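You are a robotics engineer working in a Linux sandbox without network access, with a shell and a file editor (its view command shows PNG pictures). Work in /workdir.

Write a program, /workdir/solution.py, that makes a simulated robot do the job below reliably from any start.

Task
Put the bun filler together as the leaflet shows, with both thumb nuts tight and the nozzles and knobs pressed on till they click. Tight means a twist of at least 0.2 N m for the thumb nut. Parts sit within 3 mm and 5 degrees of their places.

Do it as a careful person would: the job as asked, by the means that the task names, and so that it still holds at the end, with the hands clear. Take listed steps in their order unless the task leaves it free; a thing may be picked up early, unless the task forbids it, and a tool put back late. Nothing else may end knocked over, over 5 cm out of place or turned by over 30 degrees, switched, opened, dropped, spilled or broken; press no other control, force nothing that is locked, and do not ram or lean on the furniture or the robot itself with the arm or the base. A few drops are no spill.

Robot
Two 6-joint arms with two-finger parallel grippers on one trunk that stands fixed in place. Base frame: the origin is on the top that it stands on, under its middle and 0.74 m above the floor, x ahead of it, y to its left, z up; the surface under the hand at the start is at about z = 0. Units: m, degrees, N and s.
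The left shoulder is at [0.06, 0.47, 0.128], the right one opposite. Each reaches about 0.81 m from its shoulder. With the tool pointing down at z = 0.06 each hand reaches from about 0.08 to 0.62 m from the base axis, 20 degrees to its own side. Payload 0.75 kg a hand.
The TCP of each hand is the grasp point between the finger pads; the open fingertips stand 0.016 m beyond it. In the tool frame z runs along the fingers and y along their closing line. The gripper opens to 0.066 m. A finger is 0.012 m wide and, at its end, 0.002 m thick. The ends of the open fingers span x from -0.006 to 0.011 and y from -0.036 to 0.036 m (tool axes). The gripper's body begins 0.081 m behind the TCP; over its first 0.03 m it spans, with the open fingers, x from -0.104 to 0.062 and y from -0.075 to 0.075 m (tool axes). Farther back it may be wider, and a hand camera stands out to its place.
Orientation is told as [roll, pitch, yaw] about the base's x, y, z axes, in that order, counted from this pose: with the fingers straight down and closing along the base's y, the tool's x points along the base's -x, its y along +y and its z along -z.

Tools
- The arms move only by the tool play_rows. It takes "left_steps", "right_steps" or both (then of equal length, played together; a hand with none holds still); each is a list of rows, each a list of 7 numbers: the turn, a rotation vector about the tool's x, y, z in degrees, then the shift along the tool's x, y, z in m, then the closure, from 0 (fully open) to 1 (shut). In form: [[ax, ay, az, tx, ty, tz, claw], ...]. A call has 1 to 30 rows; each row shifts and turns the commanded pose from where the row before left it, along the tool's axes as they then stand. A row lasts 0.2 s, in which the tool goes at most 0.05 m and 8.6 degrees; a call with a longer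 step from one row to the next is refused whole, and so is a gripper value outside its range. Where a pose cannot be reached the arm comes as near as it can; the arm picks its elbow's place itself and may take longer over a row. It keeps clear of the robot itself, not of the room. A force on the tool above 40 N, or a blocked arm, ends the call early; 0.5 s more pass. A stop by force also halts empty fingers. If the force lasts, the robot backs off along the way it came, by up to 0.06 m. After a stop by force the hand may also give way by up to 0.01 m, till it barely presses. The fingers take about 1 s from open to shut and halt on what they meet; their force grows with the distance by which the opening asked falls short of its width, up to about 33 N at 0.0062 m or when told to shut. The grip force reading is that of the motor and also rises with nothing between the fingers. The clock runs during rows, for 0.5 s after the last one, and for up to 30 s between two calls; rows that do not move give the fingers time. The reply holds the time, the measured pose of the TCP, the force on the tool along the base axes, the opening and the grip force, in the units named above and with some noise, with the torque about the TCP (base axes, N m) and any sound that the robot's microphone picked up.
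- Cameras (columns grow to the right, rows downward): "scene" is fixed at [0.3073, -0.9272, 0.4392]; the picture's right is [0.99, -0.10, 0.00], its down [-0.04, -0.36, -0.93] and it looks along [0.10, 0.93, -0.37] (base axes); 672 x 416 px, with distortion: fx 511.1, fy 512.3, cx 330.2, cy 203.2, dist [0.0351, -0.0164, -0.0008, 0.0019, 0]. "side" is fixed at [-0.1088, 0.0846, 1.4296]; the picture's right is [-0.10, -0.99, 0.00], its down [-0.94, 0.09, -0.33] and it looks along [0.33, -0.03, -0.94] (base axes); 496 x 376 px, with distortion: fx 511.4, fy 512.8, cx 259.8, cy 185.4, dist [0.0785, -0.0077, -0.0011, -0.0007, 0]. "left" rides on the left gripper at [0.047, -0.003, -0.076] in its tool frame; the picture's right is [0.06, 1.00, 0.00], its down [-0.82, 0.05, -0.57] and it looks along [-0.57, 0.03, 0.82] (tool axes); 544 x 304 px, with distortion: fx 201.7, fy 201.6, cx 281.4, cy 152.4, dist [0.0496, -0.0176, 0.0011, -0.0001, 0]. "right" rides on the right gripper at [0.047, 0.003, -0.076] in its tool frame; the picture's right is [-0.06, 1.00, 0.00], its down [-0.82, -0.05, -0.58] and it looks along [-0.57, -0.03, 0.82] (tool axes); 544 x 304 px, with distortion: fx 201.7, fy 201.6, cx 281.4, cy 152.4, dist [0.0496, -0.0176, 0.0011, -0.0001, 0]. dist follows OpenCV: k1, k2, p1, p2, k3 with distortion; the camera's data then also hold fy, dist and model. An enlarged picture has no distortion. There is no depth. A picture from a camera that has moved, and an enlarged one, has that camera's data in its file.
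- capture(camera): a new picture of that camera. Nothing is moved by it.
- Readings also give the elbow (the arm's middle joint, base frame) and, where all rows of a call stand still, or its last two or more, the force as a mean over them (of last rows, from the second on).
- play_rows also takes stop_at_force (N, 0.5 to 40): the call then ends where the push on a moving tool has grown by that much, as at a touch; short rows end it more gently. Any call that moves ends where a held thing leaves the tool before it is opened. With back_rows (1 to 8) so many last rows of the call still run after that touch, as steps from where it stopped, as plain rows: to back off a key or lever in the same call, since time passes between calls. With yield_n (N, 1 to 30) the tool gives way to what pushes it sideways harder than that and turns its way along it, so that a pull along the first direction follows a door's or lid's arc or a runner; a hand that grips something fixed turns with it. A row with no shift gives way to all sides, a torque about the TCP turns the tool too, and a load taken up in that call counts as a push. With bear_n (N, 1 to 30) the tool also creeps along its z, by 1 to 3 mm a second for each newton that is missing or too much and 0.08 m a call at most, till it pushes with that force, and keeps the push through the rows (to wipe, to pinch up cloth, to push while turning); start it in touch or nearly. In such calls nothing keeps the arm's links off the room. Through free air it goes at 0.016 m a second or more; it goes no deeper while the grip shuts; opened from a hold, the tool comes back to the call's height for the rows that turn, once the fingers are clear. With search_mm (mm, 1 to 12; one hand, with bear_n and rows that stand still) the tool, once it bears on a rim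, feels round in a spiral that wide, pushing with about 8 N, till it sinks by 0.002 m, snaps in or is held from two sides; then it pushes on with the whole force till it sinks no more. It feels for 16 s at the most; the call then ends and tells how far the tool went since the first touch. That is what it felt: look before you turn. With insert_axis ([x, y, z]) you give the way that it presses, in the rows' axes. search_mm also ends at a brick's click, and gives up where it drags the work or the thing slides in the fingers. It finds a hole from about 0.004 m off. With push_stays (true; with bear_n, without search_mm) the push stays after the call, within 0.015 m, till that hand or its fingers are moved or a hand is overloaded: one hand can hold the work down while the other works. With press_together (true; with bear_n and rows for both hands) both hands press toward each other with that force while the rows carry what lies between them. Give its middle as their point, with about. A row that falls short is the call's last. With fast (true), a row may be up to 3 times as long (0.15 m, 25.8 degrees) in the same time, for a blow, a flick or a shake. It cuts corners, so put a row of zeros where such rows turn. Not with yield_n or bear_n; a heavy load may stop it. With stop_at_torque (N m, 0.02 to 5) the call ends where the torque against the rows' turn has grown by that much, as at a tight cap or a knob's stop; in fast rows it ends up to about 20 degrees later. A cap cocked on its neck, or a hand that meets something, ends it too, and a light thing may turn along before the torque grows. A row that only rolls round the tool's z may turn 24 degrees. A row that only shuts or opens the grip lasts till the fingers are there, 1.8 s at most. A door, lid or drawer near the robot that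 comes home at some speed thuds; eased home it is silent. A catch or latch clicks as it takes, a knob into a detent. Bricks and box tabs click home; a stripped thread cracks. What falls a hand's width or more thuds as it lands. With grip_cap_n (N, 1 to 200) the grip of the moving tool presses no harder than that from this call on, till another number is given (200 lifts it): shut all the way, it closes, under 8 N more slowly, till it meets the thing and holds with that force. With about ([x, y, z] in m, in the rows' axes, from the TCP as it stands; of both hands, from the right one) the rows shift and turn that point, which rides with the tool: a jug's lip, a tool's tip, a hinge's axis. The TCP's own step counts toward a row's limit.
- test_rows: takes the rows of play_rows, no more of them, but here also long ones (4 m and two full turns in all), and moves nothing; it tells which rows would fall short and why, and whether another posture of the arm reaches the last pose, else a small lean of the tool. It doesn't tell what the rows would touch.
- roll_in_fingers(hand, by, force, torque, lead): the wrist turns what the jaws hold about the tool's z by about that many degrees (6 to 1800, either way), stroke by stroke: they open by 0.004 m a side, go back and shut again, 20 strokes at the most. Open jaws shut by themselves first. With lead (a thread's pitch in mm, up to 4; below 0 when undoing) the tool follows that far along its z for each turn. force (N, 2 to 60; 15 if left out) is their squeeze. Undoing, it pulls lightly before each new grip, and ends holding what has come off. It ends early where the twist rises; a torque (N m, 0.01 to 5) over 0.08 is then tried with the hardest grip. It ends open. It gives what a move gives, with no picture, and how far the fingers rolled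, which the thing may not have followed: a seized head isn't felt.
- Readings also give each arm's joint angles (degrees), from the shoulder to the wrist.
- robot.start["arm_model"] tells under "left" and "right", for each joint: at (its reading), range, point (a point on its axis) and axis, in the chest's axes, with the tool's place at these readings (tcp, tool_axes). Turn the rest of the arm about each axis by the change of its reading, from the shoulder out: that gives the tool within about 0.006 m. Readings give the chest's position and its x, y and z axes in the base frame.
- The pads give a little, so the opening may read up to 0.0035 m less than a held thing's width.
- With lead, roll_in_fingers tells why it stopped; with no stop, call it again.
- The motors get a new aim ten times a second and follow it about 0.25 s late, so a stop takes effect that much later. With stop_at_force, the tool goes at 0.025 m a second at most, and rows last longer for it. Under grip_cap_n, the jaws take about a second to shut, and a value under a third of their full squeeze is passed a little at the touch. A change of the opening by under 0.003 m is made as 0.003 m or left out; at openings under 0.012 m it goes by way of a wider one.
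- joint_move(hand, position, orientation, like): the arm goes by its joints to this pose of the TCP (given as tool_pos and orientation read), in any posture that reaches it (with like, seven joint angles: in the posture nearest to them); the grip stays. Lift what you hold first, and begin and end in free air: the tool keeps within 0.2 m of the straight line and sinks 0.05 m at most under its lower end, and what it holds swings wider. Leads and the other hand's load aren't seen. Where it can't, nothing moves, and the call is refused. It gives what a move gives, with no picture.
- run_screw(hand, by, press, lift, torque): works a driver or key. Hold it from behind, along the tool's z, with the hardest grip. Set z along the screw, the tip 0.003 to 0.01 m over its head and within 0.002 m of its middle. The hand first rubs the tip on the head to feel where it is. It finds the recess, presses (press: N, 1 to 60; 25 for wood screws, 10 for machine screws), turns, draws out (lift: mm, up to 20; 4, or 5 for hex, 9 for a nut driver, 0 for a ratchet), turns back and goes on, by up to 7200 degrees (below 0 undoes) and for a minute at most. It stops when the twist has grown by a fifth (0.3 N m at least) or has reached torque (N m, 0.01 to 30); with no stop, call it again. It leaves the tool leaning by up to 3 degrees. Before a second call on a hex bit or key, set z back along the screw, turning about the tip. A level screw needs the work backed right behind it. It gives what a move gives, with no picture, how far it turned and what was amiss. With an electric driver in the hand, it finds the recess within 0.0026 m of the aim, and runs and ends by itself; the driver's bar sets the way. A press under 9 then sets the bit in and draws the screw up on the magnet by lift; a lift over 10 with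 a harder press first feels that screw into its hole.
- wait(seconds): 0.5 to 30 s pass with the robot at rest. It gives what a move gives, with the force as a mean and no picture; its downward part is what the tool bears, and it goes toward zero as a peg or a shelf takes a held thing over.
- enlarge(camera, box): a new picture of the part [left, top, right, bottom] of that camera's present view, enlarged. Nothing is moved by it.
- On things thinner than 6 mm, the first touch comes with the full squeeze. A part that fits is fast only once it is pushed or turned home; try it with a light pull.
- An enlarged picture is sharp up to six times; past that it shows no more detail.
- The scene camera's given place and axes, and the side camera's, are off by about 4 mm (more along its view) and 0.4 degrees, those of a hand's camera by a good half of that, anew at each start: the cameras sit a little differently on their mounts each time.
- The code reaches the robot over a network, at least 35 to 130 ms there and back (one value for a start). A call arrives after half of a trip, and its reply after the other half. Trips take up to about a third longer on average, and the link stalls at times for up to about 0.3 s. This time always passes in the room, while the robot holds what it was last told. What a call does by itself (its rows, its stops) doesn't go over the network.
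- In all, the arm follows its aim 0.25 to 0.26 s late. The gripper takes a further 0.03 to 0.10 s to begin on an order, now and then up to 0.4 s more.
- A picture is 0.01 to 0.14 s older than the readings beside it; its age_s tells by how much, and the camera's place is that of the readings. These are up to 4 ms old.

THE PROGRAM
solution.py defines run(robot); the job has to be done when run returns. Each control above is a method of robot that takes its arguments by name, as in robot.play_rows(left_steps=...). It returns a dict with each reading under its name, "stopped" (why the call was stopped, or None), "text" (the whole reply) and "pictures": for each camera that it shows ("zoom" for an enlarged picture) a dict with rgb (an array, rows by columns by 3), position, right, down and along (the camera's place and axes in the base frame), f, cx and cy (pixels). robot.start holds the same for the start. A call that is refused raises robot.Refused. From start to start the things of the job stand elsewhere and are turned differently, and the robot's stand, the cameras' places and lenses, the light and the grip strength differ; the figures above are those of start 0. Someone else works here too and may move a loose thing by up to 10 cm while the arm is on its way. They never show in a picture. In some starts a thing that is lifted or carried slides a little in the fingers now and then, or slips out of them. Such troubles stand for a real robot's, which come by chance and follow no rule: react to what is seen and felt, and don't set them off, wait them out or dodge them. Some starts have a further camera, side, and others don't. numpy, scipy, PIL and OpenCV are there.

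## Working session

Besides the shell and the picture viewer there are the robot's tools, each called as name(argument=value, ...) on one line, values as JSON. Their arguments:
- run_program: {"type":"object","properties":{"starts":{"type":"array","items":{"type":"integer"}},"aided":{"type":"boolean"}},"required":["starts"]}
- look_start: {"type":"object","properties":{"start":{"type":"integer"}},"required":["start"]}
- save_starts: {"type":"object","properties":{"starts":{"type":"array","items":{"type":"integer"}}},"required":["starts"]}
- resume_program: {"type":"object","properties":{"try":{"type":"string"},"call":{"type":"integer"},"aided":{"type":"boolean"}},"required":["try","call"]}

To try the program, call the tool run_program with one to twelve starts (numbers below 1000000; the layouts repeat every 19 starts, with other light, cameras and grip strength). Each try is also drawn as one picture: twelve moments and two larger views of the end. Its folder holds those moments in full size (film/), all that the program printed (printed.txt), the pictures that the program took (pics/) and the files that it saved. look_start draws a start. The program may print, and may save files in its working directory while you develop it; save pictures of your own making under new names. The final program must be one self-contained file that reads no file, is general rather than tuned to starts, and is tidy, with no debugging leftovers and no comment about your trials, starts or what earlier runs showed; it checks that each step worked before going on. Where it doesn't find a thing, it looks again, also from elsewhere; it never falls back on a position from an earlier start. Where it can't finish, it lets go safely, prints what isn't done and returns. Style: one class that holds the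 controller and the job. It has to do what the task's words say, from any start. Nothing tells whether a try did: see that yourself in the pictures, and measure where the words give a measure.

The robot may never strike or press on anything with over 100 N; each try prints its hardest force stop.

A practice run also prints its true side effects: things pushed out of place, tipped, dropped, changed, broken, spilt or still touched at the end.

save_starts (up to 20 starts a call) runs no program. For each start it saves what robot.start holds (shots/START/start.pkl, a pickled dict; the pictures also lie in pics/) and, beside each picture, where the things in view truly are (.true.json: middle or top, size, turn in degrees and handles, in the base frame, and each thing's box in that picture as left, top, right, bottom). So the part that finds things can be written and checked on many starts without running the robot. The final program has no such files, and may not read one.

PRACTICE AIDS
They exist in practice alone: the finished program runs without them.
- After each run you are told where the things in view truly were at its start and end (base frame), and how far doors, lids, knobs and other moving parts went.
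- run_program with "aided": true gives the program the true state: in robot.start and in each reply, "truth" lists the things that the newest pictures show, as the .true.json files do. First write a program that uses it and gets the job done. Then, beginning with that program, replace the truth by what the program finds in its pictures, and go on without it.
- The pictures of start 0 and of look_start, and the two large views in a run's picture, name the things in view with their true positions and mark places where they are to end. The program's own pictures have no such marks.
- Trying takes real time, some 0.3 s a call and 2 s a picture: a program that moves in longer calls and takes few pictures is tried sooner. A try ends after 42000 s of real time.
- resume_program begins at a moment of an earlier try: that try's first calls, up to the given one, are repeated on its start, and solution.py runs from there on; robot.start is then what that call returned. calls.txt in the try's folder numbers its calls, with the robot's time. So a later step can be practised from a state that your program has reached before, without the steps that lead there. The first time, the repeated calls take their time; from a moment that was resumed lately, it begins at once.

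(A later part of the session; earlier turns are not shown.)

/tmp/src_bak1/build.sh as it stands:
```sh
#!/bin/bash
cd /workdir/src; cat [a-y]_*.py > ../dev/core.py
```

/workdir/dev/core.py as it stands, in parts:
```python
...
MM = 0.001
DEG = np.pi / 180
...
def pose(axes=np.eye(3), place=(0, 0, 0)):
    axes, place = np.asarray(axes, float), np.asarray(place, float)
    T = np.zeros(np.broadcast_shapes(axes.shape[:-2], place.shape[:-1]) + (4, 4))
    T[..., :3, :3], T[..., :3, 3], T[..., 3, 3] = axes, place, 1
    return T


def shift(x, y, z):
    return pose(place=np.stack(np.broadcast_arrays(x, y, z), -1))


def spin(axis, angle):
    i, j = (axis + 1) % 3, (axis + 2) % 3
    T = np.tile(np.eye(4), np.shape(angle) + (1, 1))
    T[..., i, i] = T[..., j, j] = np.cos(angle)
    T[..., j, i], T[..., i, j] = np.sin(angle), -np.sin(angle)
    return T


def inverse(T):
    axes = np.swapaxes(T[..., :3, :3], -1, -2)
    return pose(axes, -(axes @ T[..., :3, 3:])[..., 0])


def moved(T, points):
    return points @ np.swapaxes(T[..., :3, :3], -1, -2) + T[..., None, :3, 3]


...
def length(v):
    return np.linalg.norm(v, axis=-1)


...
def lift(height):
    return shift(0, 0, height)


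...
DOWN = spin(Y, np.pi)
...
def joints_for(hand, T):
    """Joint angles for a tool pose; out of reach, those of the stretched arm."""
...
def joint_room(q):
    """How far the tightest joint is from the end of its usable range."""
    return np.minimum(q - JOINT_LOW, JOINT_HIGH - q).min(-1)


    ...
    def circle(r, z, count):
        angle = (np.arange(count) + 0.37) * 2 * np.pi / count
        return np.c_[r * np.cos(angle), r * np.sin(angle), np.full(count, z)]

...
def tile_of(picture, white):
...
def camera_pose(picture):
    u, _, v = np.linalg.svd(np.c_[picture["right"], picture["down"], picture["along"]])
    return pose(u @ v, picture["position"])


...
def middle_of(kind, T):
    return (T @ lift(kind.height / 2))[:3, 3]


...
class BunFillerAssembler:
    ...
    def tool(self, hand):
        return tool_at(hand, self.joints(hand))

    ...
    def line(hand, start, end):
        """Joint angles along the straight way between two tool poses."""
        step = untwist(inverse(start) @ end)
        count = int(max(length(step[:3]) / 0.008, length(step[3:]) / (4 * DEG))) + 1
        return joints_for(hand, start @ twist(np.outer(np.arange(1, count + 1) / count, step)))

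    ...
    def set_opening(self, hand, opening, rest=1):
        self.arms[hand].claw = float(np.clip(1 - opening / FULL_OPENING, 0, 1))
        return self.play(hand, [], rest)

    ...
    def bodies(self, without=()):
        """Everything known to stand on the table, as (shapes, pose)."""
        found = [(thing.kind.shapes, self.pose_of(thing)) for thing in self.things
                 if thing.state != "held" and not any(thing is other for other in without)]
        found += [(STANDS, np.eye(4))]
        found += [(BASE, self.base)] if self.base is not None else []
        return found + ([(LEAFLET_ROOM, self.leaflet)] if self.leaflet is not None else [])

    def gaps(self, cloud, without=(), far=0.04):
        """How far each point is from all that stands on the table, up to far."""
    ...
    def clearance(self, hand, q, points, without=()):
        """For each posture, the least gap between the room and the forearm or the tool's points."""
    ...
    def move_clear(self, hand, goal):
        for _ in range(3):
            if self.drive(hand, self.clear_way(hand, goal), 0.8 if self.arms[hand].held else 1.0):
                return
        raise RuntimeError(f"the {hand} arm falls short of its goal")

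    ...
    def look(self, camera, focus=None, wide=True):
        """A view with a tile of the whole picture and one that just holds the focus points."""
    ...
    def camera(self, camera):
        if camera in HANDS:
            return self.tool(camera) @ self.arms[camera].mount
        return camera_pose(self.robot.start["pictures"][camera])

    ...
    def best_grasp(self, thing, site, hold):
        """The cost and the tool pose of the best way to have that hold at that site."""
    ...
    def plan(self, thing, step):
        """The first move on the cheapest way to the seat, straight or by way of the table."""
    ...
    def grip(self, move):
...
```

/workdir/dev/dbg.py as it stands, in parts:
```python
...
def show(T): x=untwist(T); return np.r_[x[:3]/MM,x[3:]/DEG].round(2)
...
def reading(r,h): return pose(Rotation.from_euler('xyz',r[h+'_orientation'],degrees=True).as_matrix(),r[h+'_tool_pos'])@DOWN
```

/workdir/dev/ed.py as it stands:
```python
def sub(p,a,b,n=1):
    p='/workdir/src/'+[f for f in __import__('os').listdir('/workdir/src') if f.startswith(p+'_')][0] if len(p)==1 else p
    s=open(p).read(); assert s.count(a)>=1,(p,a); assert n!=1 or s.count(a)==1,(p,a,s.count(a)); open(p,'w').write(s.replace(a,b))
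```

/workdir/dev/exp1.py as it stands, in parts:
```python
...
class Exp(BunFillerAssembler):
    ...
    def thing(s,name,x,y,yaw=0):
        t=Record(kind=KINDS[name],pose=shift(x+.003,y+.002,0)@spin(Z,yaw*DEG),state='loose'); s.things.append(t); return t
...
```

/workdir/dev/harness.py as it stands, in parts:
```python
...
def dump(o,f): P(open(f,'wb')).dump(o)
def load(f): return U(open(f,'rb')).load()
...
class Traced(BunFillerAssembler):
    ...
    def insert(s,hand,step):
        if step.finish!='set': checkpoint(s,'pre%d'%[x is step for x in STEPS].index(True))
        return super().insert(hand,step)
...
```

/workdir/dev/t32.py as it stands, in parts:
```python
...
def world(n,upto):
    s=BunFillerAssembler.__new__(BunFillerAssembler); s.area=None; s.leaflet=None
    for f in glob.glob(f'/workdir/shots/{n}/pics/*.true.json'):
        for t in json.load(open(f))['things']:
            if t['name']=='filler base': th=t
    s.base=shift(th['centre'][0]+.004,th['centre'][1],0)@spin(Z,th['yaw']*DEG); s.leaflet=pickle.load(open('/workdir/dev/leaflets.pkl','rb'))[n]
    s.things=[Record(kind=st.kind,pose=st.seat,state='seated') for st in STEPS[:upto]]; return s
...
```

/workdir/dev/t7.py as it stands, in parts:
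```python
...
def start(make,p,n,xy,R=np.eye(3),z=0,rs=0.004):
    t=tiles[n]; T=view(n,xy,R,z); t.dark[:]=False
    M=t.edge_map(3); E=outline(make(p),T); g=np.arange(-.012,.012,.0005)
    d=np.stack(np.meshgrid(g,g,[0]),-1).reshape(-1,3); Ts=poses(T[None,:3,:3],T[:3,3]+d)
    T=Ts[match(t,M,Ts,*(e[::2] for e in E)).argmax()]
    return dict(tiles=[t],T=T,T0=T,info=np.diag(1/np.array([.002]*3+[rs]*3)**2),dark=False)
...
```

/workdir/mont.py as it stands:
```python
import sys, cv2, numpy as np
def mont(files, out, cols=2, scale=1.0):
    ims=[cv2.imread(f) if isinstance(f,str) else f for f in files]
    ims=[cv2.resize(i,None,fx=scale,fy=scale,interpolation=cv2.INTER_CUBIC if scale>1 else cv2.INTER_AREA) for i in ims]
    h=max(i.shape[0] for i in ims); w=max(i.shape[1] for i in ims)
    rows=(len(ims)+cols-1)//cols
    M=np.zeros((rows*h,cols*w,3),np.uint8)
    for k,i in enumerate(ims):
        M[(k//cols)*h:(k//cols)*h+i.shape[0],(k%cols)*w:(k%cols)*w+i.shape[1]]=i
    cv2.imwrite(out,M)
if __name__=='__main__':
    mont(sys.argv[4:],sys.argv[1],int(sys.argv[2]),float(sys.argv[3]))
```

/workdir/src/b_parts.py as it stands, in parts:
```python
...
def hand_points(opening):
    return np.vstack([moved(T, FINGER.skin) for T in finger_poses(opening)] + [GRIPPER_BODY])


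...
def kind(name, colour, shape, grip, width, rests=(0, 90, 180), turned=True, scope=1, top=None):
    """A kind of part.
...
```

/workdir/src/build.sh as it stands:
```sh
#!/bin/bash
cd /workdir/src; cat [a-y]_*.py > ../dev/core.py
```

View /workdir/runs/037_start2/film.png

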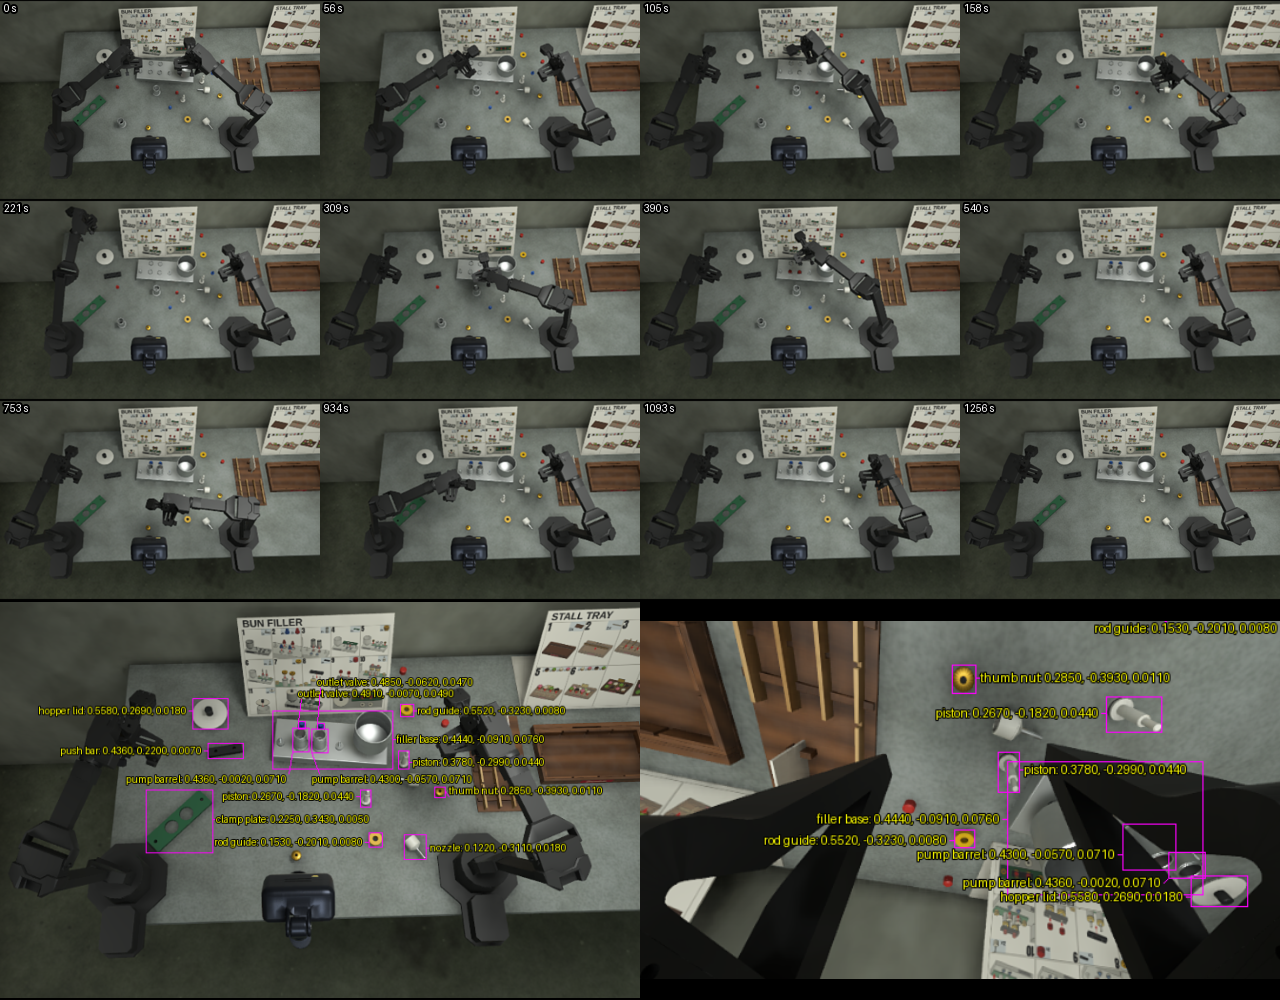

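```bash
cd /workdir; d=runs/037_start2/dbg; python mont.py /tmp/m.png 2 1.0 $d/0104_wide.jpg $d/0104_id.jpg $d/0120_wide.jpg $d/0512_locate_seek.jpg; python -c "
import cv2; print(cv2.imread('/tmp/m.png').shape)"; cat dev/dbg.py | head -60; ls dev
```

```text
(614, 1088, 3)
from core import *
import sys; sys.path.insert(0,'/workdir')
from mont import mont
np.set_printoptions(precision=2,suppress=True,linewidth=200)
def show(T): x=untwist(T); return np.r_[x[:3]/MM,x[3:]/DEG].round(2)
def overlay(found,k=-1,scale=1,crop=None,gamma=0.7):
    p=found.probes[k]; im=np.ascontiguousarray((255*(p.tile.rgb[:,:,::-1].clip(0,255)/255)**gamma).astype(np.uint8))
    uv=pixels(p.tile,moved(inverse(p.view.pose)@found.pose,p.points))[0]
    if crop: lo,hi=uv.min(0)-10,uv.max(0)+10; scale=min(crop/(hi-lo).max(),5)
    im=cv2.resize(im,None,fx=scale,fy=scale,interpolation=cv2.INTER_CUBIC); uv=(uv+.5)*scale-.5
    for a,h in zip(uv,p.hit): cv2.circle(im,tuple((a*16).round().astype(int)),11,(0,255,0) if h>.4 else (0,0,255),-1,cv2.LINE_AA,4)
    if crop: lo=np.maximum(lo*scale,0).astype(int); im=im[lo[1]:lo[1]+crop,lo[0]:lo[0]+crop]
    return im
def reading(r,h): return pose(Rotation.from_euler('xyz',r[h+'_orientation'],degrees=True).as_matrix(),r[h+'_tool_pos'])@DOWN
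__pycache__
base_fit.pkl
base_fit2.pkl
base_p.pkl
bundle.py
bundle2.py
core.py
dbg.py
ed.py
exp1.py
exp2.py
exp3.py
exp4.py
harness.py
kin.py
leaflets.pkl
obs.pkl
obs2.pkl
plot.py
shapes0.py
shapes1.py
simple.py
t1.py
t10.py
t11.py
t12.py
t13.py
t14.py
t15.py
t16.py
t17.py
t18.py
t19.py
t2.py
t20.py
t21.py
t22.py
t23.py
t24.py
t25.py
t26.py
t27.py
t28.py
t3.py
t30.py
t31.py
t32.py
t33.py
t34.py
t35.py
t36.py
t37.py
t4.py
t5.py
t6.py
t7.py
t8.py
t9.py
vis.py
x1.py
x2.py
```

View /tmp/m.png

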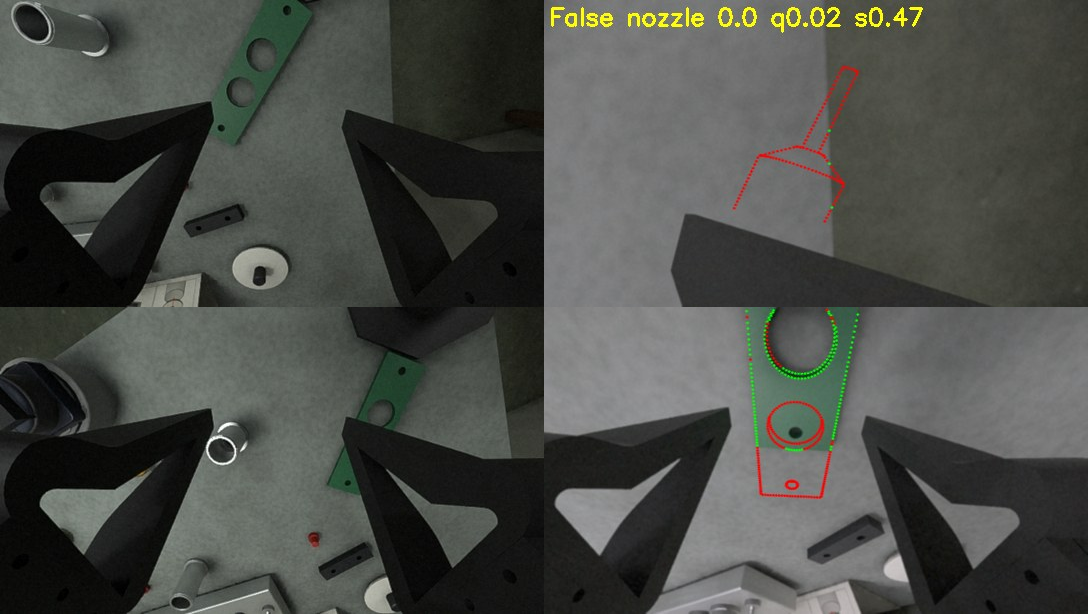

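```bash
cd /workdir; PYTHONPATH=dev python - <<'E'
from ed import sub
sub('f','''        return (self.gaps(points).min() > -3 * MM and self.gaps(middle_of(kind, T)[None])[0] > 3 * MM
''','''        return (np.percentile(self.gaps(points), 15) > -3 * MM and self.gaps(middle_of(kind, T)[None])[0] > 3 * MM
''')
E
bash src/build.sh; python - <<'E'
import json,glob
for n in (0,2):
    S={}
    for f in glob.glob(f'/workdir/shots/{n}/pics/*.true.json'):
        d=json.load(open(f)); print(f,len(d['things']),[k for k in d if k!='things'])
        for t in d['things']: S[(t['name'],tuple(t['centre']))]=t
    for k,t in S.items(): print(k,{a:b for a,b in t.items() if a not in('name','centre','box')})
    break
E
sed -n 1,40p dev/t33.py; nproc
```

```text
/workdir/shots/0/pics/000_side.true.json 16 ['time_s']
/workdir/shots/0/pics/000_scene.true.json 16 ['time_s']
/workdir/shots/0/pics/000_right.true.json 16 ['time_s']
/workdir/shots/0/pics/000_left.true.json 16 ['time_s']
('filler base', (0.404, 0.005, 0.076)) {'size': [0.33, 0.125, 0.151], 'yaw': -90.0, 'tilt': 0, 'foot_top_z': [0.0, 0.151]}
('inlet valve', (0.282, 0.111, 0.011)) {'size': [0.02, 0.02, 0.022], 'yaw': -2.0, 'tilt': 0, 'foot_top_z': [0.0, 0.022]}
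('outlet valve', (0.475, -0.188, 0.011)) {'size': [0.02, 0.02, 0.022], 'yaw': 172.0, 'tilt': 0, 'foot_top_z': [0.0, 0.022]}
('pump barrel', (0.193, 0.233, 0.035)) {'size': [0.046, 0.046, 0.07], 'yaw': -137.0, 'tilt': 0, 'foot_top_z': [0.0, 0.07]}
('piston', (0.638, -0.284, 0.044)) {'size': [0.028, 0.028, 0.088], 'yaw': 81.0, 'tilt': 0, 'foot_top_z': [0.0, 0.088]}
('rod guide', (0.47, -0.263, 0.008)) {'size': [0.037, 0.037, 0.016], 'yaw': 119.0, 'tilt': 0, 'foot_top_z': [0.0, 0.016]}
('inlet valve', (0.323, -0.285, 0.011)) {'size': [0.02, 0.02, 0.022], 'yaw': 68.0, 'tilt': 0, 'foot_top_z': [0.0, 0.022]}
('outlet valve', (0.444, -0.332, 0.011)) {'size': [0.02, 0.02, 0.022], 'yaw': -169.0, 'tilt': 0, 'foot_top_z': [0.0, 0.022]}
('pump barrel', (0.245, 0.395, 0.035)) {'size': [0.046, 0.046, 0.07], 'yaw': -36.0, 'tilt': 0, 'foot_top_z': [0.0, 0.07]}
('piston', (0.156, -0.262, 0.044)) {'size': [0.028, 0.028, 0.088], 'yaw': -156.0, 'tilt': 0, 'foot_top_z': [0.0, 0.088]}
('rod guide', (0.513, -0.074, 0.008)) {'size': [0.037, 0.037, 0.016], 'yaw': -97.0, 'tilt': 0, 'foot_top_z': [0.0, 0.016]}
('clamp plate', (0.17, 0.075, 0.005)) {'size': [0.2, 0.056, 0.009], 'yaw': 67.0, 'tilt': 0, 'foot_top_z': [0.0, 0.009]}
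('push bar', (0.381, 0.266, 0.007)) {'size': [0.1, 0.026, 0.014], 'yaw': -153.0, 'tilt': 0, 'foot_top_z': [0.0, 0.014]}
('hopper lid', (0.585, 0.338, 0.018)) {'size': [0.104, 0.104, 0.036], 'yaw': 109.0, 'tilt': 0, 'foot_top_z': [0.0, 0.036]}
('thumb nut', (0.34, -0.228, 0.011)) {'size': [0.028, 0.028, 0.022], 'yaw': 26.0, 'tilt': 0, 'foot_top_z': [0.0, 0.022]}
('nozzle', (0.169, -0.168, 0.018)) {'size': [0.036, 0.036, 0.068], 'yaw': 114.0, 'tilt': 90, 'foot_top_z': [0.0, 0.036]}
from t32 import *
for n in (0,3,10,12):
    s=world(n,7); step=STEPS[7]; seat=s.base@step.seat; pts=hand_points(.034); res=[]
    for hand in HANDS:
      for lean in range(-45,46,5):
        best=None
        for turn in range(0,360,5):
            T=seat@spin(Z,turn*DEG)@lift(.016)@spin(Y,-lean*DEG)@DOWN@inverse(ROLLING_GRIP)
            q=joints_for(hand,T)
            if joint_room(q)<2*DEG or abs(q[5])>2.4: continue
            a=np.arange(-36,37,3)*DEG; g=np.minimum(*[s.clearance(hand,joints_for(hand,lift(h)@T@spin(Z,a)),pts) for h in (0,.008)])
            bl=g<2.5*MM
            if bl[12]: continue
            lo=a[bl&(a<0)].max(initial=-39*DEG)+3*DEG; hi=a[bl&(a>0)].min(initial=39*DEG)-3*DEG; r=min(-lo,hi)/DEG
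            e=joints_for(hand,lift(.008)@T)[2]/DEG
            sc=min(r,21)+min(e,55)/3
            if best is None or sc>best[0]: best=(sc,f'{hand[0]} lean{lean} turn{turn} e{e:.0f} ±{r:.0f}')
        if best and best[0]>20: res.append(best[1])
    print(n,res)
2
```

```bash
cd /workdir/dev; cat > t38.py <<'E'
from t32 import *
NAME={'pump barrel':'barrel','hopper lid':'lid'}
def full(n):
    s=world(n,0); S={}
    for f in glob.glob(f'/workdir/shots/{n}/pics/*.true.json'):
        for t in json.load(open(f))['things']: S[(t['name'],tuple(t['centre']))]=t
    for (name,c),t in S.items():
        k=KINDS.get(NAME.get(name,name))
        if k is None: continue
        st=k.stances[np.abs(k.stances[:,2,2]-np.cos(t['tilt']*DEG)).argmin()]
        s.things.append(Record(kind=k,state='loose',pose=shift(c[0],c[1],0)@spin(Z,t['yaw']*DEG if (not k.turned or t['tilt']) else 0)@st))
    corners=[moved(T,sh.box) for shapes,T in s.bodies() if shapes is not STANDS for sh in shapes]; s.area=ConvexHull(np.vstack(corners)[:,:2])
    return s
if __name__=='__main__':
  for n in map(int,sys.argv[1:]):
    s=full(n); out=[]; N=len(s.things)
    for th in list(s.things):
        pts=moved(th.pose,th.kind.skin[::len(th.kind.skin)//60+1]); g=s.gaps(pts,[th])
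        if g.min()<4*MM: out.append(f'[{th.kind.name} gap {g.min()/MM:.0f}/{np.percentile(g,15)/MM:.0f}]')
    for i,step in enumerate(STEPS):
        loose=[t for t in s.things if t.kind is step.kind and t.state=='loose']
        ms=[m for t in loose for m in [s.plan(t,step)] if m]
        if ms:
            m=min(ms,key=lambda m:m.cost); m.thing.state='seated'; m.thing.pose=step.seat
            out.append(f'{i}:{m.cost:.0f}{"" if m.place is None else "*"}')
        else:
            out.append(f'{i}:{"NONE" if loose else "-"}')
            if loose: s.things=[t for t in s.things if t is not loose[0]]
            s.things.append(Record(kind=step.kind,state='seated',pose=step.seat))
    print(n,N,' '.join(out),flush=True)
E
(python t38.py 0 1 2 3 4 5 6 7 8 9 > /tmp/a.txt 2>&1 & python t38.py 10 11 12 13 14 15 16 17 18 > /tmp/b.txt 2>&1; wait); cat /tmp/a.txt /tmp/b.txt
```

```text
0 15 0:5 1:6 2:4 3:4 4:5 5:4* 6:3 7:6 8:- 9:4 10:7 11:5 12:7 13:6* 14:- 15:- 16:18* 17:- 18:2
1 15 0:4 1:7 2:4 3:4 4:3 5:5 6:6 7:4 8:- 9:4 10:6* 11:4 12:4 13:6 14:- 15:- 16:19* 17:- 18:2
2 15 [clamp plate gap -8/23] 0:5 1:6 2:5 3:7 4:3 5:4 6:7* 7:3 8:- 9:4 10:6 11:5 12:7 13:7* 14:- 15:- 16:23* 17:- 18:4*
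3 15 0:4 1:4 2:4 3:6* 4:4* 5:5* 6:5* 7:4 8:- 9:3 10:6 11:4 12:3 13:5* 14:- 15:- 16:19* 17:- 18:3
4 15 0:4 1:6* 2:6* 3:6* 4:2 5:2 6:3 7:5* 8:- 9:2 10:5* 11:3 12:6* 13:2 14:- 15:- 16:17* 17:- 18:3
5 15 0:4 1:4 2:5 3:6* 4:6 5:4* 6:5* 7:3 8:- 9:3 10:2 11:4 12:3 13:4* 14:- 15:- 16:19* 17:- 18:3
6 15 0:5 1:7 2:4 3:7 4:3 5:7 6:6 7:6* 8:- 9:5 10:5 11:5 12:5 13:6 14:- 15:- 16:18* 17:- 18:2
7 15 0:4 1:6* 2:5 3:6* 4:2 5:4* 6:5* 7:4 8:- 9:3 10:2 11:4 12:3 13:4* 14:- 15:- 16:19* 17:- 18:2
8 15 0:6* 1:10* 2:4 3:4 4:4* 5:4* 6:5* 7:3 8:- 9:3 10:3 11:3 12:3 13:4* 14:- 15:- 16:18* 17:- 18:4
9 15 0:4 1:6 2:4 3:4 4:2 5:4 6:4 7:5* 8:- 9:4 10:5 11:5 12:6 13:5 14:- 15:- 16:19* 17:- 18:2
10 15 0:5 1:4 2:4 3:4 4:4 5:5* 6:7* 7:6 8:- 9:6 10:4 11:6 12:5 13:7* 14:- 15:- 16:28* 17:- 18:3
11 15 0:4 1:4 2:4 3:4 4:3 5:5 6:5 7:4 8:- 9:4 10:3 11:4 12:3 13:4 14:- 15:- 16:24* 17:- 18:2
12 15 0:7 1:6* 2:4 3:4 4:6 5:5* 6:7* 7:10 8:- 9:6 10:4 11:7 12:5 13:6 14:- 15:- 16:18* 17:- 18:3
13 15 0:4 1:7 2:4 3:18* 4:4* 5:4* 6:5* 7:4 8:- 9:3 10:2 11:4 12:3 13:5* 14:- 15:- 16:17* 17:- 18:3
14 15 0:6 1:7* 2:4 3:6 4:4 5:2 6:6* 7:7* 8:- 9:5 10:3 11:6 12:4 13:6* 14:- 15:- 16:18* 17:- 18:2
15 15 0:4 1:4 2:4 3:4 4:4 5:4* 6:5* 7:4 8:- 9:3 10:2 11:4 12:3 13:5* 14:- 15:- 16:18* 17:- 18:3
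16 15 0:4 1:4 2:4 3:4 4:2 5:5 6:5* 7:4 8:- 9:3 10:2 11:4 12:3 13:NONE 14:- 15:- 16:19* 17:- 18:3
17 15 0:6 1:7* 2:4 3:6* 4:4* 5:16* 6:5* 7:4 8:- 9:3 10:2 11:4 12:3 13:6 14:- 15:- 16:18* 17:- 18:3
18 15 0:4 1:4 2:5 3:6* 4:2 5:4* 6:5* 7:4 8:- 9:3 10:3 11:4 12:3 13:5* 14:- 15:- 16:19* 17:- 18:4
```

```bash
cd /workdir/dev; cat > t39.py <<'E'
from t38 import *
for n,name in ((16,'push bar'),(13,'outlet valve'),(17,'barrel'),(8,'inlet valve')):
    s=full(n); print(n,show(s.base),show(s.leaflet))
    for th in s.things:
        if th.kind.name==name:
            site=s.site(th.kind,th.pose,(0,.025,.05)); o=[]
            for h in np.flatnonzero(np.isfinite(site.costs.min(1).ravel())):
                c,T=s.best_grasp(th,site,h); o.append((round(float(c),1),round(float(site.costs.min(1).ravel()[h]),1),HANDS[h//72][0],int(h%72*5-175)))
            print('  ',name,show(th.pose),'gap',s.gaps(moved(th.pose,th.kind.skin),[th]).min()/MM,sorted(o)[:6],len(o))
E
python t39.py; cd ..; python mont.py /tmp/m.png 2 1.0 shots/16/pics/000_scene.png shots/13/pics/000_scene.png shots/17/pics/000_scene.png shots/8/pics/000_scene.png; ls shots/16/pics
```

```text
16 [401. -30.   0.   0.   0. -90.] [537.43 -62.64   0.     0.     0.    -0.31]
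   push bar [496.  23.   0.   0.   0.  95.] gap 16.14168178742436 [(inf, 2.6, 'l', 25), (inf, 2.7, 'l', 30), (inf, 3.1, 'l', 20), (inf, 3.2, 'l', 35), (inf, 3.9, 'l', 40), (inf, 4.8, 'l', 45)] 21
13 [401. -30.   0.   0.   0. -90.] [532.14 -73.72   0.     0.     0.     0.24]
   outlet valve [510.  83.   0.   0.   0.   0.] gap 10.444880007529223 [(8.4, 5.8, 'l', 50), (inf, 1.4, 'l', 15), (inf, 1.6, 'l', 20), (inf, 2.0, 'l', 10), (inf, 2.0, 'l', 25), (inf, 2.5, 'l', 30)] 22
   outlet valve [286.  55.   0.   0.   0.   0.] gap 40.0 [(1.1, 1.0, 'l', 0), (1.1, 1.0, 'l', 5), (1.2, 1.2, 'r', 10), (1.3, 1.3, 'l', -5), (1.3, 1.3, 'l', 15), (1.3, 1.3, 'r', 15)] 38
17 [398. -30.   0.   0.   0. -90.] [547.57 -37.58   0.     0.     0.     1.23]
   barrel [504.  67.   0.   0.   0.   0.] gap 16.789663337390362 [(7.9, 5.6, 'r', 50), (inf, 1.7, 'l', 20), (inf, 2.0, 'l', 15), (inf, 2.0, 'l', 25), (inf, 2.5, 'l', 30), (inf, 3.1, 'l', 35)] 22
   barrel [376. 239.   0.   0.   0.   0.] gap 33.77226726412333 [(1.0, 1.0, 'l', 0), (1.0, 1.0, 'l', 5), (1.1, 1.1, 'l', 10), (1.3, 1.3, 'l', -5), (1.3, 1.3, 'l', 15), (1.6, 1.6, 'l', 20)] 19
8 [383. -40.   0.   0.   0. -89.] [ 554.7  -111.03    0.      0.      0.      0.24]
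   inlet valve [492.  69.   0.   0.   0.   0.] gap 39.48397688295973 [(4.2, 3.8, 'l', 40), (4.7, 2.0, 'l', 25), (4.9, 4.8, 'l', 45), (5.2, 3.1, 'l', 35), (5.6, 2.5, 'l', 30), (5.9, 5.8, 'l', 50)] 25
   inlet valve [322. 217.   0.   0.   0.   0.] gap 40.0 [(1.0, 1.0, 'l', 0), (1.0, 1.0, 'l', 5), (1.1, 1.1, 'l', 10), (1.3, 1.3, 'l', -5), (1.3, 1.3, 'l', 15), (1.6, 1.6, 'l', 20)] 21
000_left.json
000_left.png
000_left.true.json
000_right.json
000_right.png
000_right.true.json
000_scene.json
000_scene.png
000_scene.true.json
000_side.json
000_side.png
000_side.true.json
```

View /tmp/m.png

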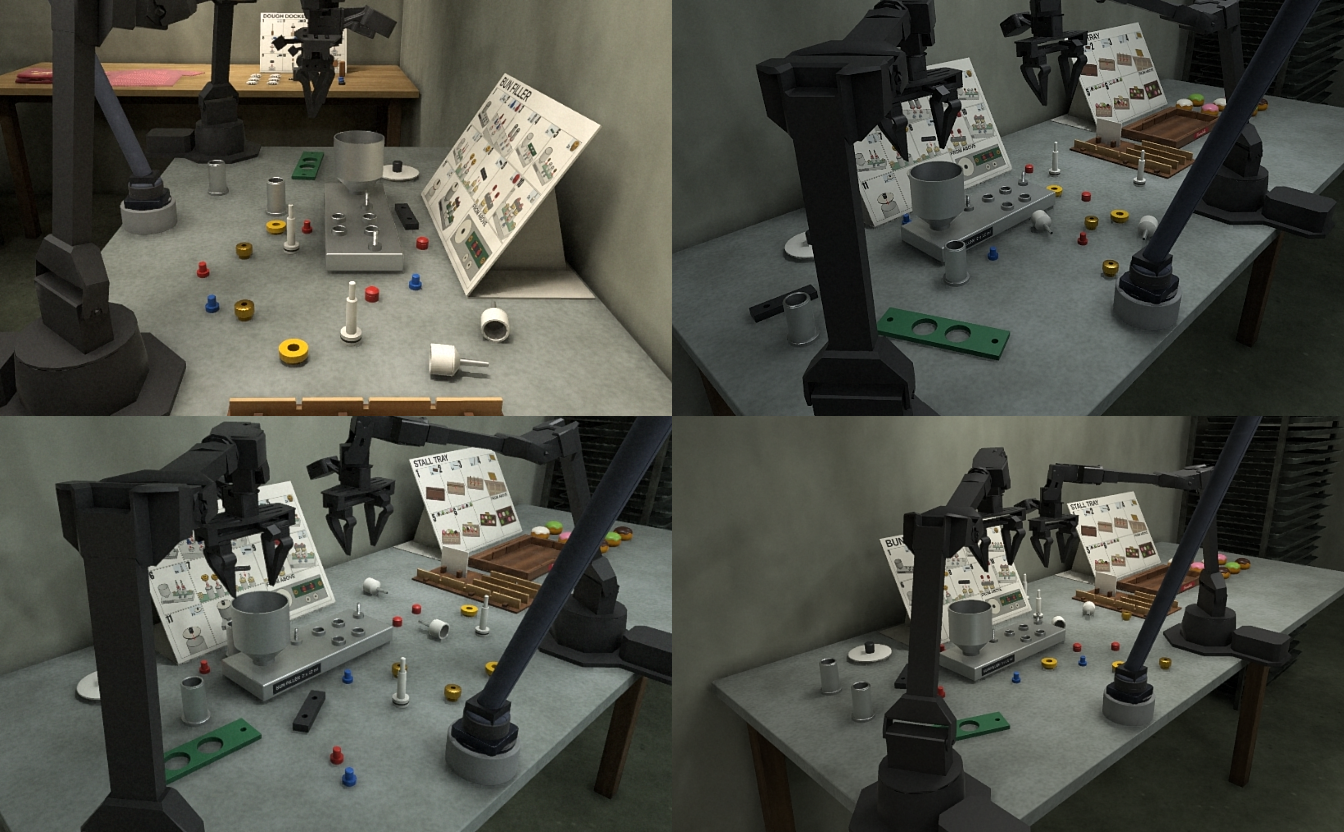

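```bash
cd /workdir/dev; cat > t40.py <<'E'
from t32 import *
ims=[]
for n,cam,hand in ((13,'scene','left'),(17,'scene','left'),(17,'scene','right'),(16,'scene','left'),(0,'scene','right'),(8,'scene','left')):
    st=pickle.load(open(f'/workdir/shots/{n}/start.pkl','rb')); p=st['pictures'][cam]; C=camera_pose(p); T=reading(st,hand)
    def uv(P):
        q=moved(inverse(C)@T,P); return q[:,:2]/q[:,2:]*p['f']+(p['cx'],p['cy'])
    c=uv(np.array([[0,0,-.07]]))[0]; r=int(.13*p['f']/length(C[:3,3]-T[:3,3])); S=250/r
    M=np.array([[S,0,250-S*(c[0]-.5)],[0,S,250-S*(c[1]-.5)]]); im=cv2.warpAffine((255*(p['rgb'][:,:,::-1]/255)**.45).astype(np.uint8),M,(500,500),flags=cv2.INTER_CUBIC)
    for xs,ys,zs in (((-32,32),(-75,75),(-76,-100)),((32,62),(-10,10),(-68,-95)),((-105,-32),(-23,23),(-83,-135))):
        P=np.array([(x,y,z) for x in xs for y in ys for z in zs])*MM; u=((uv(P)-c)*S+250).astype(int)
        for i in range(8):
            for b in (1,2,4):
                if not i&b: cv2.line(im,tuple(map(int,u[i])),tuple(map(int,u[i|b])),(0,255,0),1,cv2.LINE_AA)
    for a in ((uv(np.array([[.003,.033,.016],[.003,-.033,.016]]))-c)*S+250).astype(int): cv2.circle(im,tuple(map(int,a)),3,(0,0,255),-1)
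    ims.append(im)
mont(ims,'/tmp/m.png',3)
E
python t40.py
```

```text
(no output)
```

View /tmp/m.png

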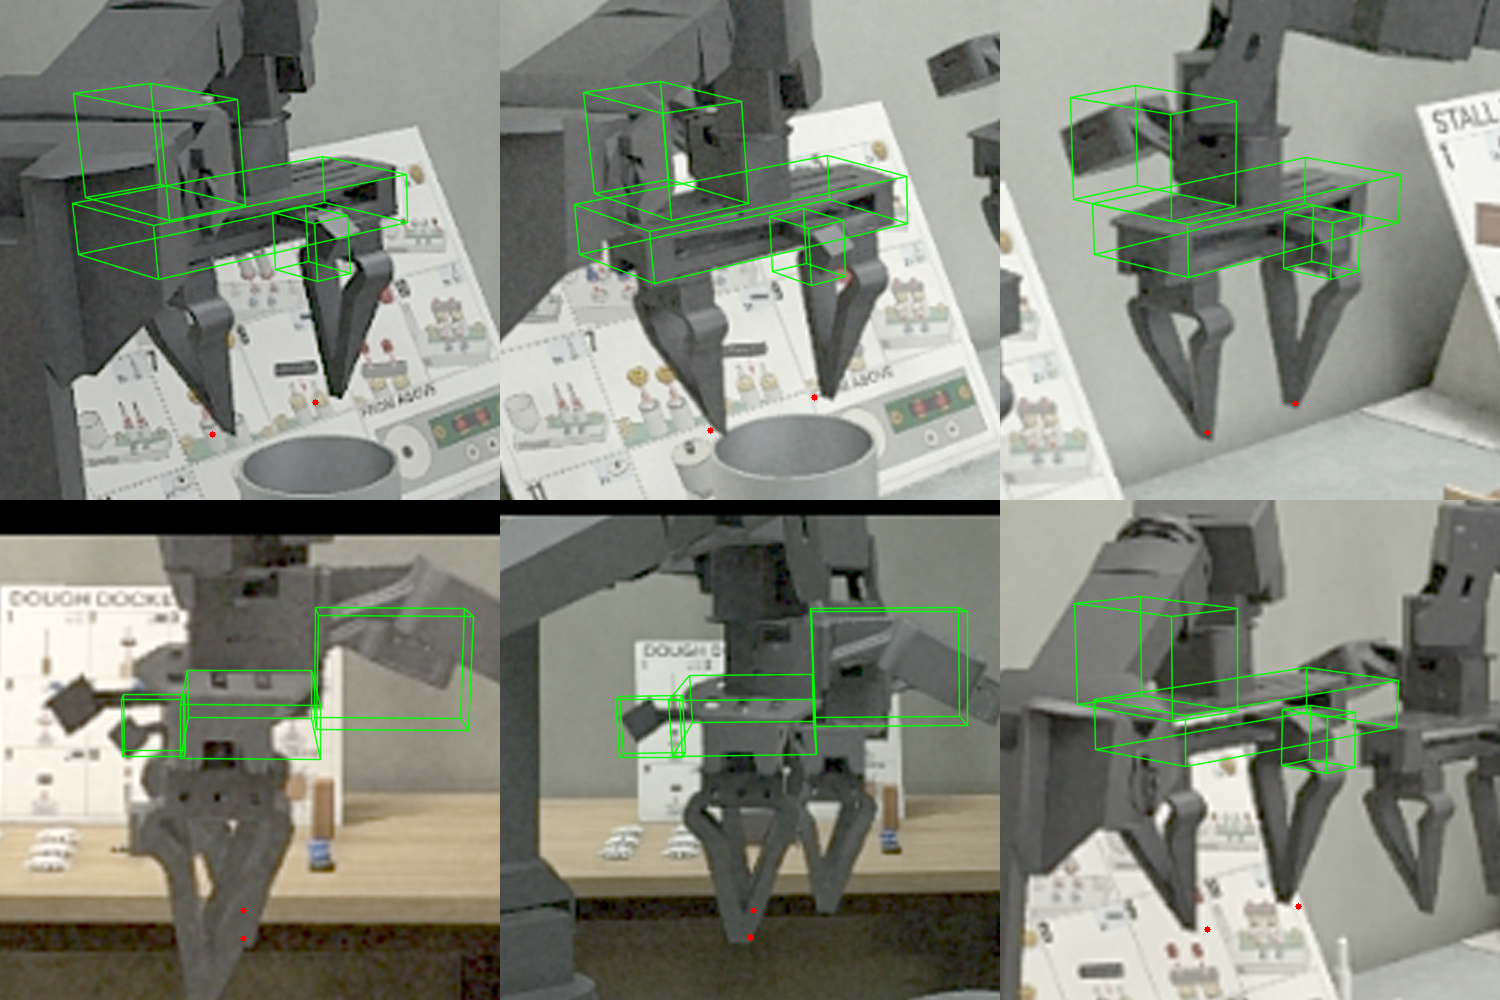

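```bash
cd /workdir/dev; cat > t41.py <<'E'
from t38 import *
s=full(16); th=[t for t in s.things if t.kind.name=='push bar'][0]; k=th.kind; pts=hand_points(k.width+.012)
for upto in (0,13):
  s.things=[th]+[Record(kind=st.kind,pose=st.seat,state='seated') for st in STEPS[:upto]]
  for off in (0,-20,20,-35,35):
    for side in (0,-8,8,-15,15):
      best=[]
      for hand in HANDS:
        for turn in (0,180):
            for lean in range(-40,51,5):
                T=th.pose@shift(off*MM,0,k.grip)@spin(X,side*DEG)@spin(Z,turn*DEG)@spin(Y,-lean*DEG)@DOWN@inverse(GRIP)
                q=joints_for(hand,lift(np.array([0,.025,.05]))@T)
                if joint_room(q).min()<DEG: continue
                best.append((round(s.clearance(hand,q,pts,[th]).min()/MM,1),hand[0],lean,round(q[:,2].min()/DEG)))
      print(upto,off,side,[tuple(map(str,b)) for b in sorted(best)[::-1][:3]])
E
python t41.py | tr -d "'"
```

```text
0 0 0 [(-1.4, r, -30, 28), (-2.8, r, 35, 36), (-5.1, r, -35, 39)]
0 0 -8 [(-2.0, r, -25, 38), (-2.4, r, -20, 26), (-2.9, r, 30, 43)]
0 0 8 [(-17.1, r, 40, 26), (-19.1, r, -40, 31), (-20.1, r, 45, 37)]
0 0 -15 [(-5.2, r, -20, 43), (-5.4, r, -25, 50), (-5.8, r, -15, 34)]
0 0 15 [(-20.5, l, -40, 55), (-21.2, l, -35, 47), (-21.5, l, -30, 38)]
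0 -20 0 [(2.4, r, 25, 23), (0.6, r, -25, 29), (-0.9, r, 30, 36)]
0 -20 -8 [(-0.1, r, 25, 44), (-0.5, r, -25, 47), (-0.7, r, -20, 39)]
0 -20 8 [(-15.9, r, 35, 26), (-17.7, r, -35, 31), (-18.7, r, 40, 37)]
0 -20 -15 [(-4.1, r, -15, 44), (-4.5, r, -20, 51), (-4.6, r, -10, 35)]
0 -20 15 [(-20.5, l, -30, 24), (-21.0, l, 35, 35), (-23.7, l, -35, 39)]
0 20 0 [(-3.5, r, -35, 27), (-4.9, r, 40, 35), (-7.4, r, -40, 38)]
0 20 -8 [(-3.3, r, -30, 37), (-3.7, r, -25, 24), (-4.6, r, -40, 50)]
0 20 8 [(-21.5, r, 50, 37), (-26.5, l, -15, 26), (-26.6, l, -40, 67)]
0 20 -15 [(-6.4, r, -25, 42), (-7.0, r, -20, 33), (-7.6, r, -35, 54)]
0 20 15 [(-17.2, l, -25, 37), (-18.0, l, 50, 69), (-18.1, l, 25, 33)]
0 -35 0 [(2.7, r, -20, 25), (1.2, r, 25, 34), (-0.6, r, -25, 37)]
0 -35 -8 [(0.7, r, 20, 43), (0.3, r, -20, 45), (0.2, r, -15, 37)]
0 -35 8 [(-16.1, r, -30, 27), (-17.1, r, 35, 35), (-18.9, r, -35, 38)]
0 -35 -15 [(-3.4, r, -20, 56), (-3.7, r, -5, 33), (-3.7, r, -10, 43)]
0 -35 15 [(-18.5, l, -35, 29), (-19.7, l, 40, 38), (-21.6, l, -40, 41)]
0 35 0 [(-3.7, r, 40, 24), (-6.2, r, -40, 29), (-7.5, r, 45, 36)]
0 35 -8 [(-4.6, r, -30, 27), (-5.9, r, -40, 44), (-6.5, r, 40, 42)]
0 35 8 [(-24.2, l, 50, 77), (-24.3, l, -30, 60), (-25.4, l, 30, 58)]
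0 35 -15 [(-7.7, r, -25, 34), (-8.5, r, -30, 43), (-8.9, r, -35, 49)]
0 35 15 [(-13.6, l, 50, 72), (-14.8, l, 45, 67), (-14.8, l, -35, 59)]
13 0 0 [(-7.1, r, 35, 36), (-7.3, r, -30, 28), (-8.6, r, 40, 43)]
13 0 -8 [(-9.7, r, -20, 26), (-10.3, r, 50, 62), (-11.7, r, 25, 35)]
13 0 8 [(-17.1, r, 40, 26), (-19.1, r, -40, 31), (-20.1, r, 45, 37)]
13 0 -15 [(-5.2, r, -20, 43), (-5.8, r, -15, 34), (-8.4, r, -25, 50)]
13 0 15 [(-20.5, l, -40, 55), (-21.2, l, -35, 47), (-21.5, l, -30, 38)]
13 -20 0 [(-4.4, r, 35, 44), (-5.0, r, -25, 29), (-5.2, r, 30, 36)]
13 -20 -8 [(-8.0, r, 35, 56), (-12.7, r, 50, 66), (-14.3, r, 40, 60)]
13 -20 8 [(-15.9, r, 35, 26), (-17.7, r, -35, 31), (-18.7, r, 40, 37)]
13 -20 -15 [(-5.5, r, -10, 35), (-8.2, r, -25, 57), (-10.3, r, 40, 67)]
13 -20 15 [(-20.5, l, -30, 24), (-21.0, l, 35, 35), (-23.7, l, -35, 39)]
13 20 0 [(-6.6, r, -35, 27), (-7.1, r, 40, 35), (-8.7, r, 45, 42)]
13 20 -8 [(-3.7, r, -25, 24), (-5.1, r, -30, 37), (-6.3, r, 35, 42)]
13 20 8 [(-21.5, r, 50, 37), (-26.5, l, -15, 26), (-26.6, l, -40, 67)]
13 20 -15 [(-6.4, r, -25, 42), (-7.0, r, -20, 33), (-8.5, r, -30, 49)]
13 20 15 [(-17.2, l, -25, 37), (-18.0, l, 50, 69), (-18.1, l, 25, 33)]
13 -35 0 [(-4.0, r, 25, 34), (-6.3, r, -30, 45), (-7.5, r, -25, 37)]
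13 -35 -8 [(-6.3, r, 20, 43), (-8.9, r, 25, 50), (-9.8, r, -15, 37)]
13 -35 8 [(-16.1, r, -30, 27), (-17.1, r, 35, 35), (-18.9, r, -35, 38)]
13 -35 -15 [(-7.4, r, -30, 65), (-8.6, r, -10, 43), (-8.7, r, -5, 33)]
13 -35 15 [(-18.5, l, -35, 29), (-19.7, l, 40, 38), (-21.6, l, -40, 41)]
13 35 0 [(-3.7, r, 40, 24), (-6.2, r, -40, 29), (-7.5, r, 45, 36)]
13 35 -8 [(-5.8, r, -30, 27), (-5.9, r, -40, 44), (-6.5, r, 40, 42)]
13 35 8 [(-24.2, l, 50, 77), (-24.3, l, -30, 60), (-25.4, l, 30, 58)]
13 35 -15 [(-7.7, r, -25, 34), (-8.5, r, -30, 43), (-8.9, r, -35, 49)]
13 35 15 [(-13.6, l, 50, 72), (-14.8, l, 45, 67), (-14.8, l, -35, 59)]
```

```bash
cd /workdir; cat > solution.py <<'E'
import sys; sys.path.insert(0,'/workdir/dev')
from harness import *
def run(robot):
    s=BunFillerAssembler(robot); C=s.camera('scene'); out=[]
    for i,(yaw,lean,w) in enumerate(((0,0,.066),(90,0,.066),(90,0,.038),(45,0,.038),(-90,50,.038))):
        T=shift(.33,-.3 if i<4 else -.5,.27 if i<4 else .3)@spin(Z,yaw*DEG)@spin(Y,-lean*DEG)@DOWN
        s.set_opening('right',w); s.move_clear('right',T); T=s.tool('right')
        v=s.look('scene',moved(T,hand_points(.066)[hand_points(.066)[:,2]>-.14]),False); out.append((T,C,v.tiles[0].pic,w))
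    pickle.dump(out,open('grip.pkl','wb'))
E
```

```text
(no output)
```

run_program(starts=[16], aided=true)

```text
start 16: the program ran to its end; ended at 19 s after 15 calls; force stops 0; side effects: none; picture: runs/038_start16/film.png
truly, at the start (base frame, m): filler base middle [0.397, -0.03, 0.076], turned -90.0 degrees; inlet valve middle [0.302, -0.035, 0.011], turned 45.0 degrees; outlet valve middle [0.171, -0.299, 0.011], turned -130.0 degrees; pump barrel middle [0.238, 0.057, 0.035], turned 120.0 degrees; piston middle [0.276, -0.115, 0.044], turned 5.0 degrees; rod guide middle [0.244, -0.036, 0.008], turned -44.0 degrees; inlet valve middle [0.139, -0.199, 0.011], turned -5.0 degrees; outlet valve middle [0.473, -0.238, 0.011], turned 22.0 degrees; pump barrel middle [0.101, 0.169, 0.035], turned 51.0 degrees; piston middle [0.366, -0.373, 0.044], turned -2.0 degrees; rod guide middle [0.292, -0.409, 0.008], turned 34.0 degrees; clamp plate middle [0.298, 0.352, 0.005], turned 83.0 degrees; push bar middle [0.496, 0.023, 0.007], turned 95.0 degrees; hopper lid middle [0.511, 0.283, 0.018], turned 119.0 degrees; thumb nut middle [0.22, -0.319, 0.011], turned 12.0 degrees; nozzle middle [0.493, -0.44, 0.018], turned -9.0 degrees
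truly, at the end (base frame, m): filler base middle [0.397, -0.03, 0.076], turned -90.0 degrees; inlet valve middle [0.302, -0.035, 0.011], turned 45.0 degrees; outlet valve middle [0.171, -0.299, 0.011], turned -130.0 degrees; pump barrel middle [0.238, 0.057, 0.035], turned 120.0 degrees; piston middle [0.276, -0.115, 0.044], turned 5.0 degrees; rod guide middle [0.244, -0.036, 0.008], turned -44.0 degrees; inlet valve middle [0.139, -0.199, 0.011], turned -5.0 degrees; outlet valve middle [0.473, -0.238, 0.011], turned 22.0 degrees; pump barrel middle [0.101, 0.169, 0.035], turned 51.0 degrees; piston middle [0.366, -0.373, 0.044], turned -2.0 degrees; rod guide middle [0.292, -0.409, 0.008], turned 34.0 degrees; clamp plate middle [0.298, 0.352, 0.005], turned 83.0 degrees; push bar middle [0.496, 0.023, 0.007], turned 95.0 degrees; hopper lid middle [0.511, 0.283, 0.018], turned 119.0 degrees; thumb nut middle [0.22, -0.319, 0.011], turned 12.0 degrees; nozzle middle [0.493, -0.44, 0.018], turned -9.0 degrees
```

```bash
cd /workdir/dev; cat > t42.py <<'E'
from t32 import *
ims=[]
for T,C,p,w in pickle.load(open('/workdir/runs/038_start16/grip.pkl','rb')):
    im=np.ascontiguousarray((255*(p['rgb'][:,:,::-1]/255)**.45).astype(np.uint8)); t=core.tile_of(p,p['white'])
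    view=Record(pose=C,tiles=[t],bodies=[],camera='scene')
    def uv(P): q=moved(inverse(C)@T,P); return q[:,:2]/q[:,2:]*p['f']+(p['cx'],p['cy'])
    for xs,ys,zs in (((-32,32),(-75,75),(-76,-100)),((32,62),(-10,10),(-68,-95)),((-105,-32),(-23,23),(-83,-135))):
        P=np.array([(x,y,z) for x in xs for y in ys for z in zs])*MM; u=uv(P).astype(int)
        for i in range(8):
            for b in (1,2,4):
                if not i&b: cv2.line(im,tuple(map(int,u[i])),tuple(map(int,u[i|b])),(0,255,0),1,cv2.LINE_AA)
    for a in uv(np.array([[.003,w/2,.016],[.003,-w/2,.016]])).astype(int): cv2.circle(im,tuple(map(int,a)),3,(0,0,255),-1)
    print(im.shape,p['f']/length(C[:3,3]-T[:3,3])/1000,'px/mm'); ims.append(im)
mont(ims,'/tmp/m.png',3)
E
python t42.py
```

```text
(416, 672, 3) 1.9943699375652237 px/mm
(416, 672, 3) 2.0562808798833037 px/mm
(416, 672, 3) 2.0564231459416535 px/mm
(416, 672, 3) 2.0190689396170063 px/mm
(416, 672, 3) 1.8471042146924865 px/mm
```

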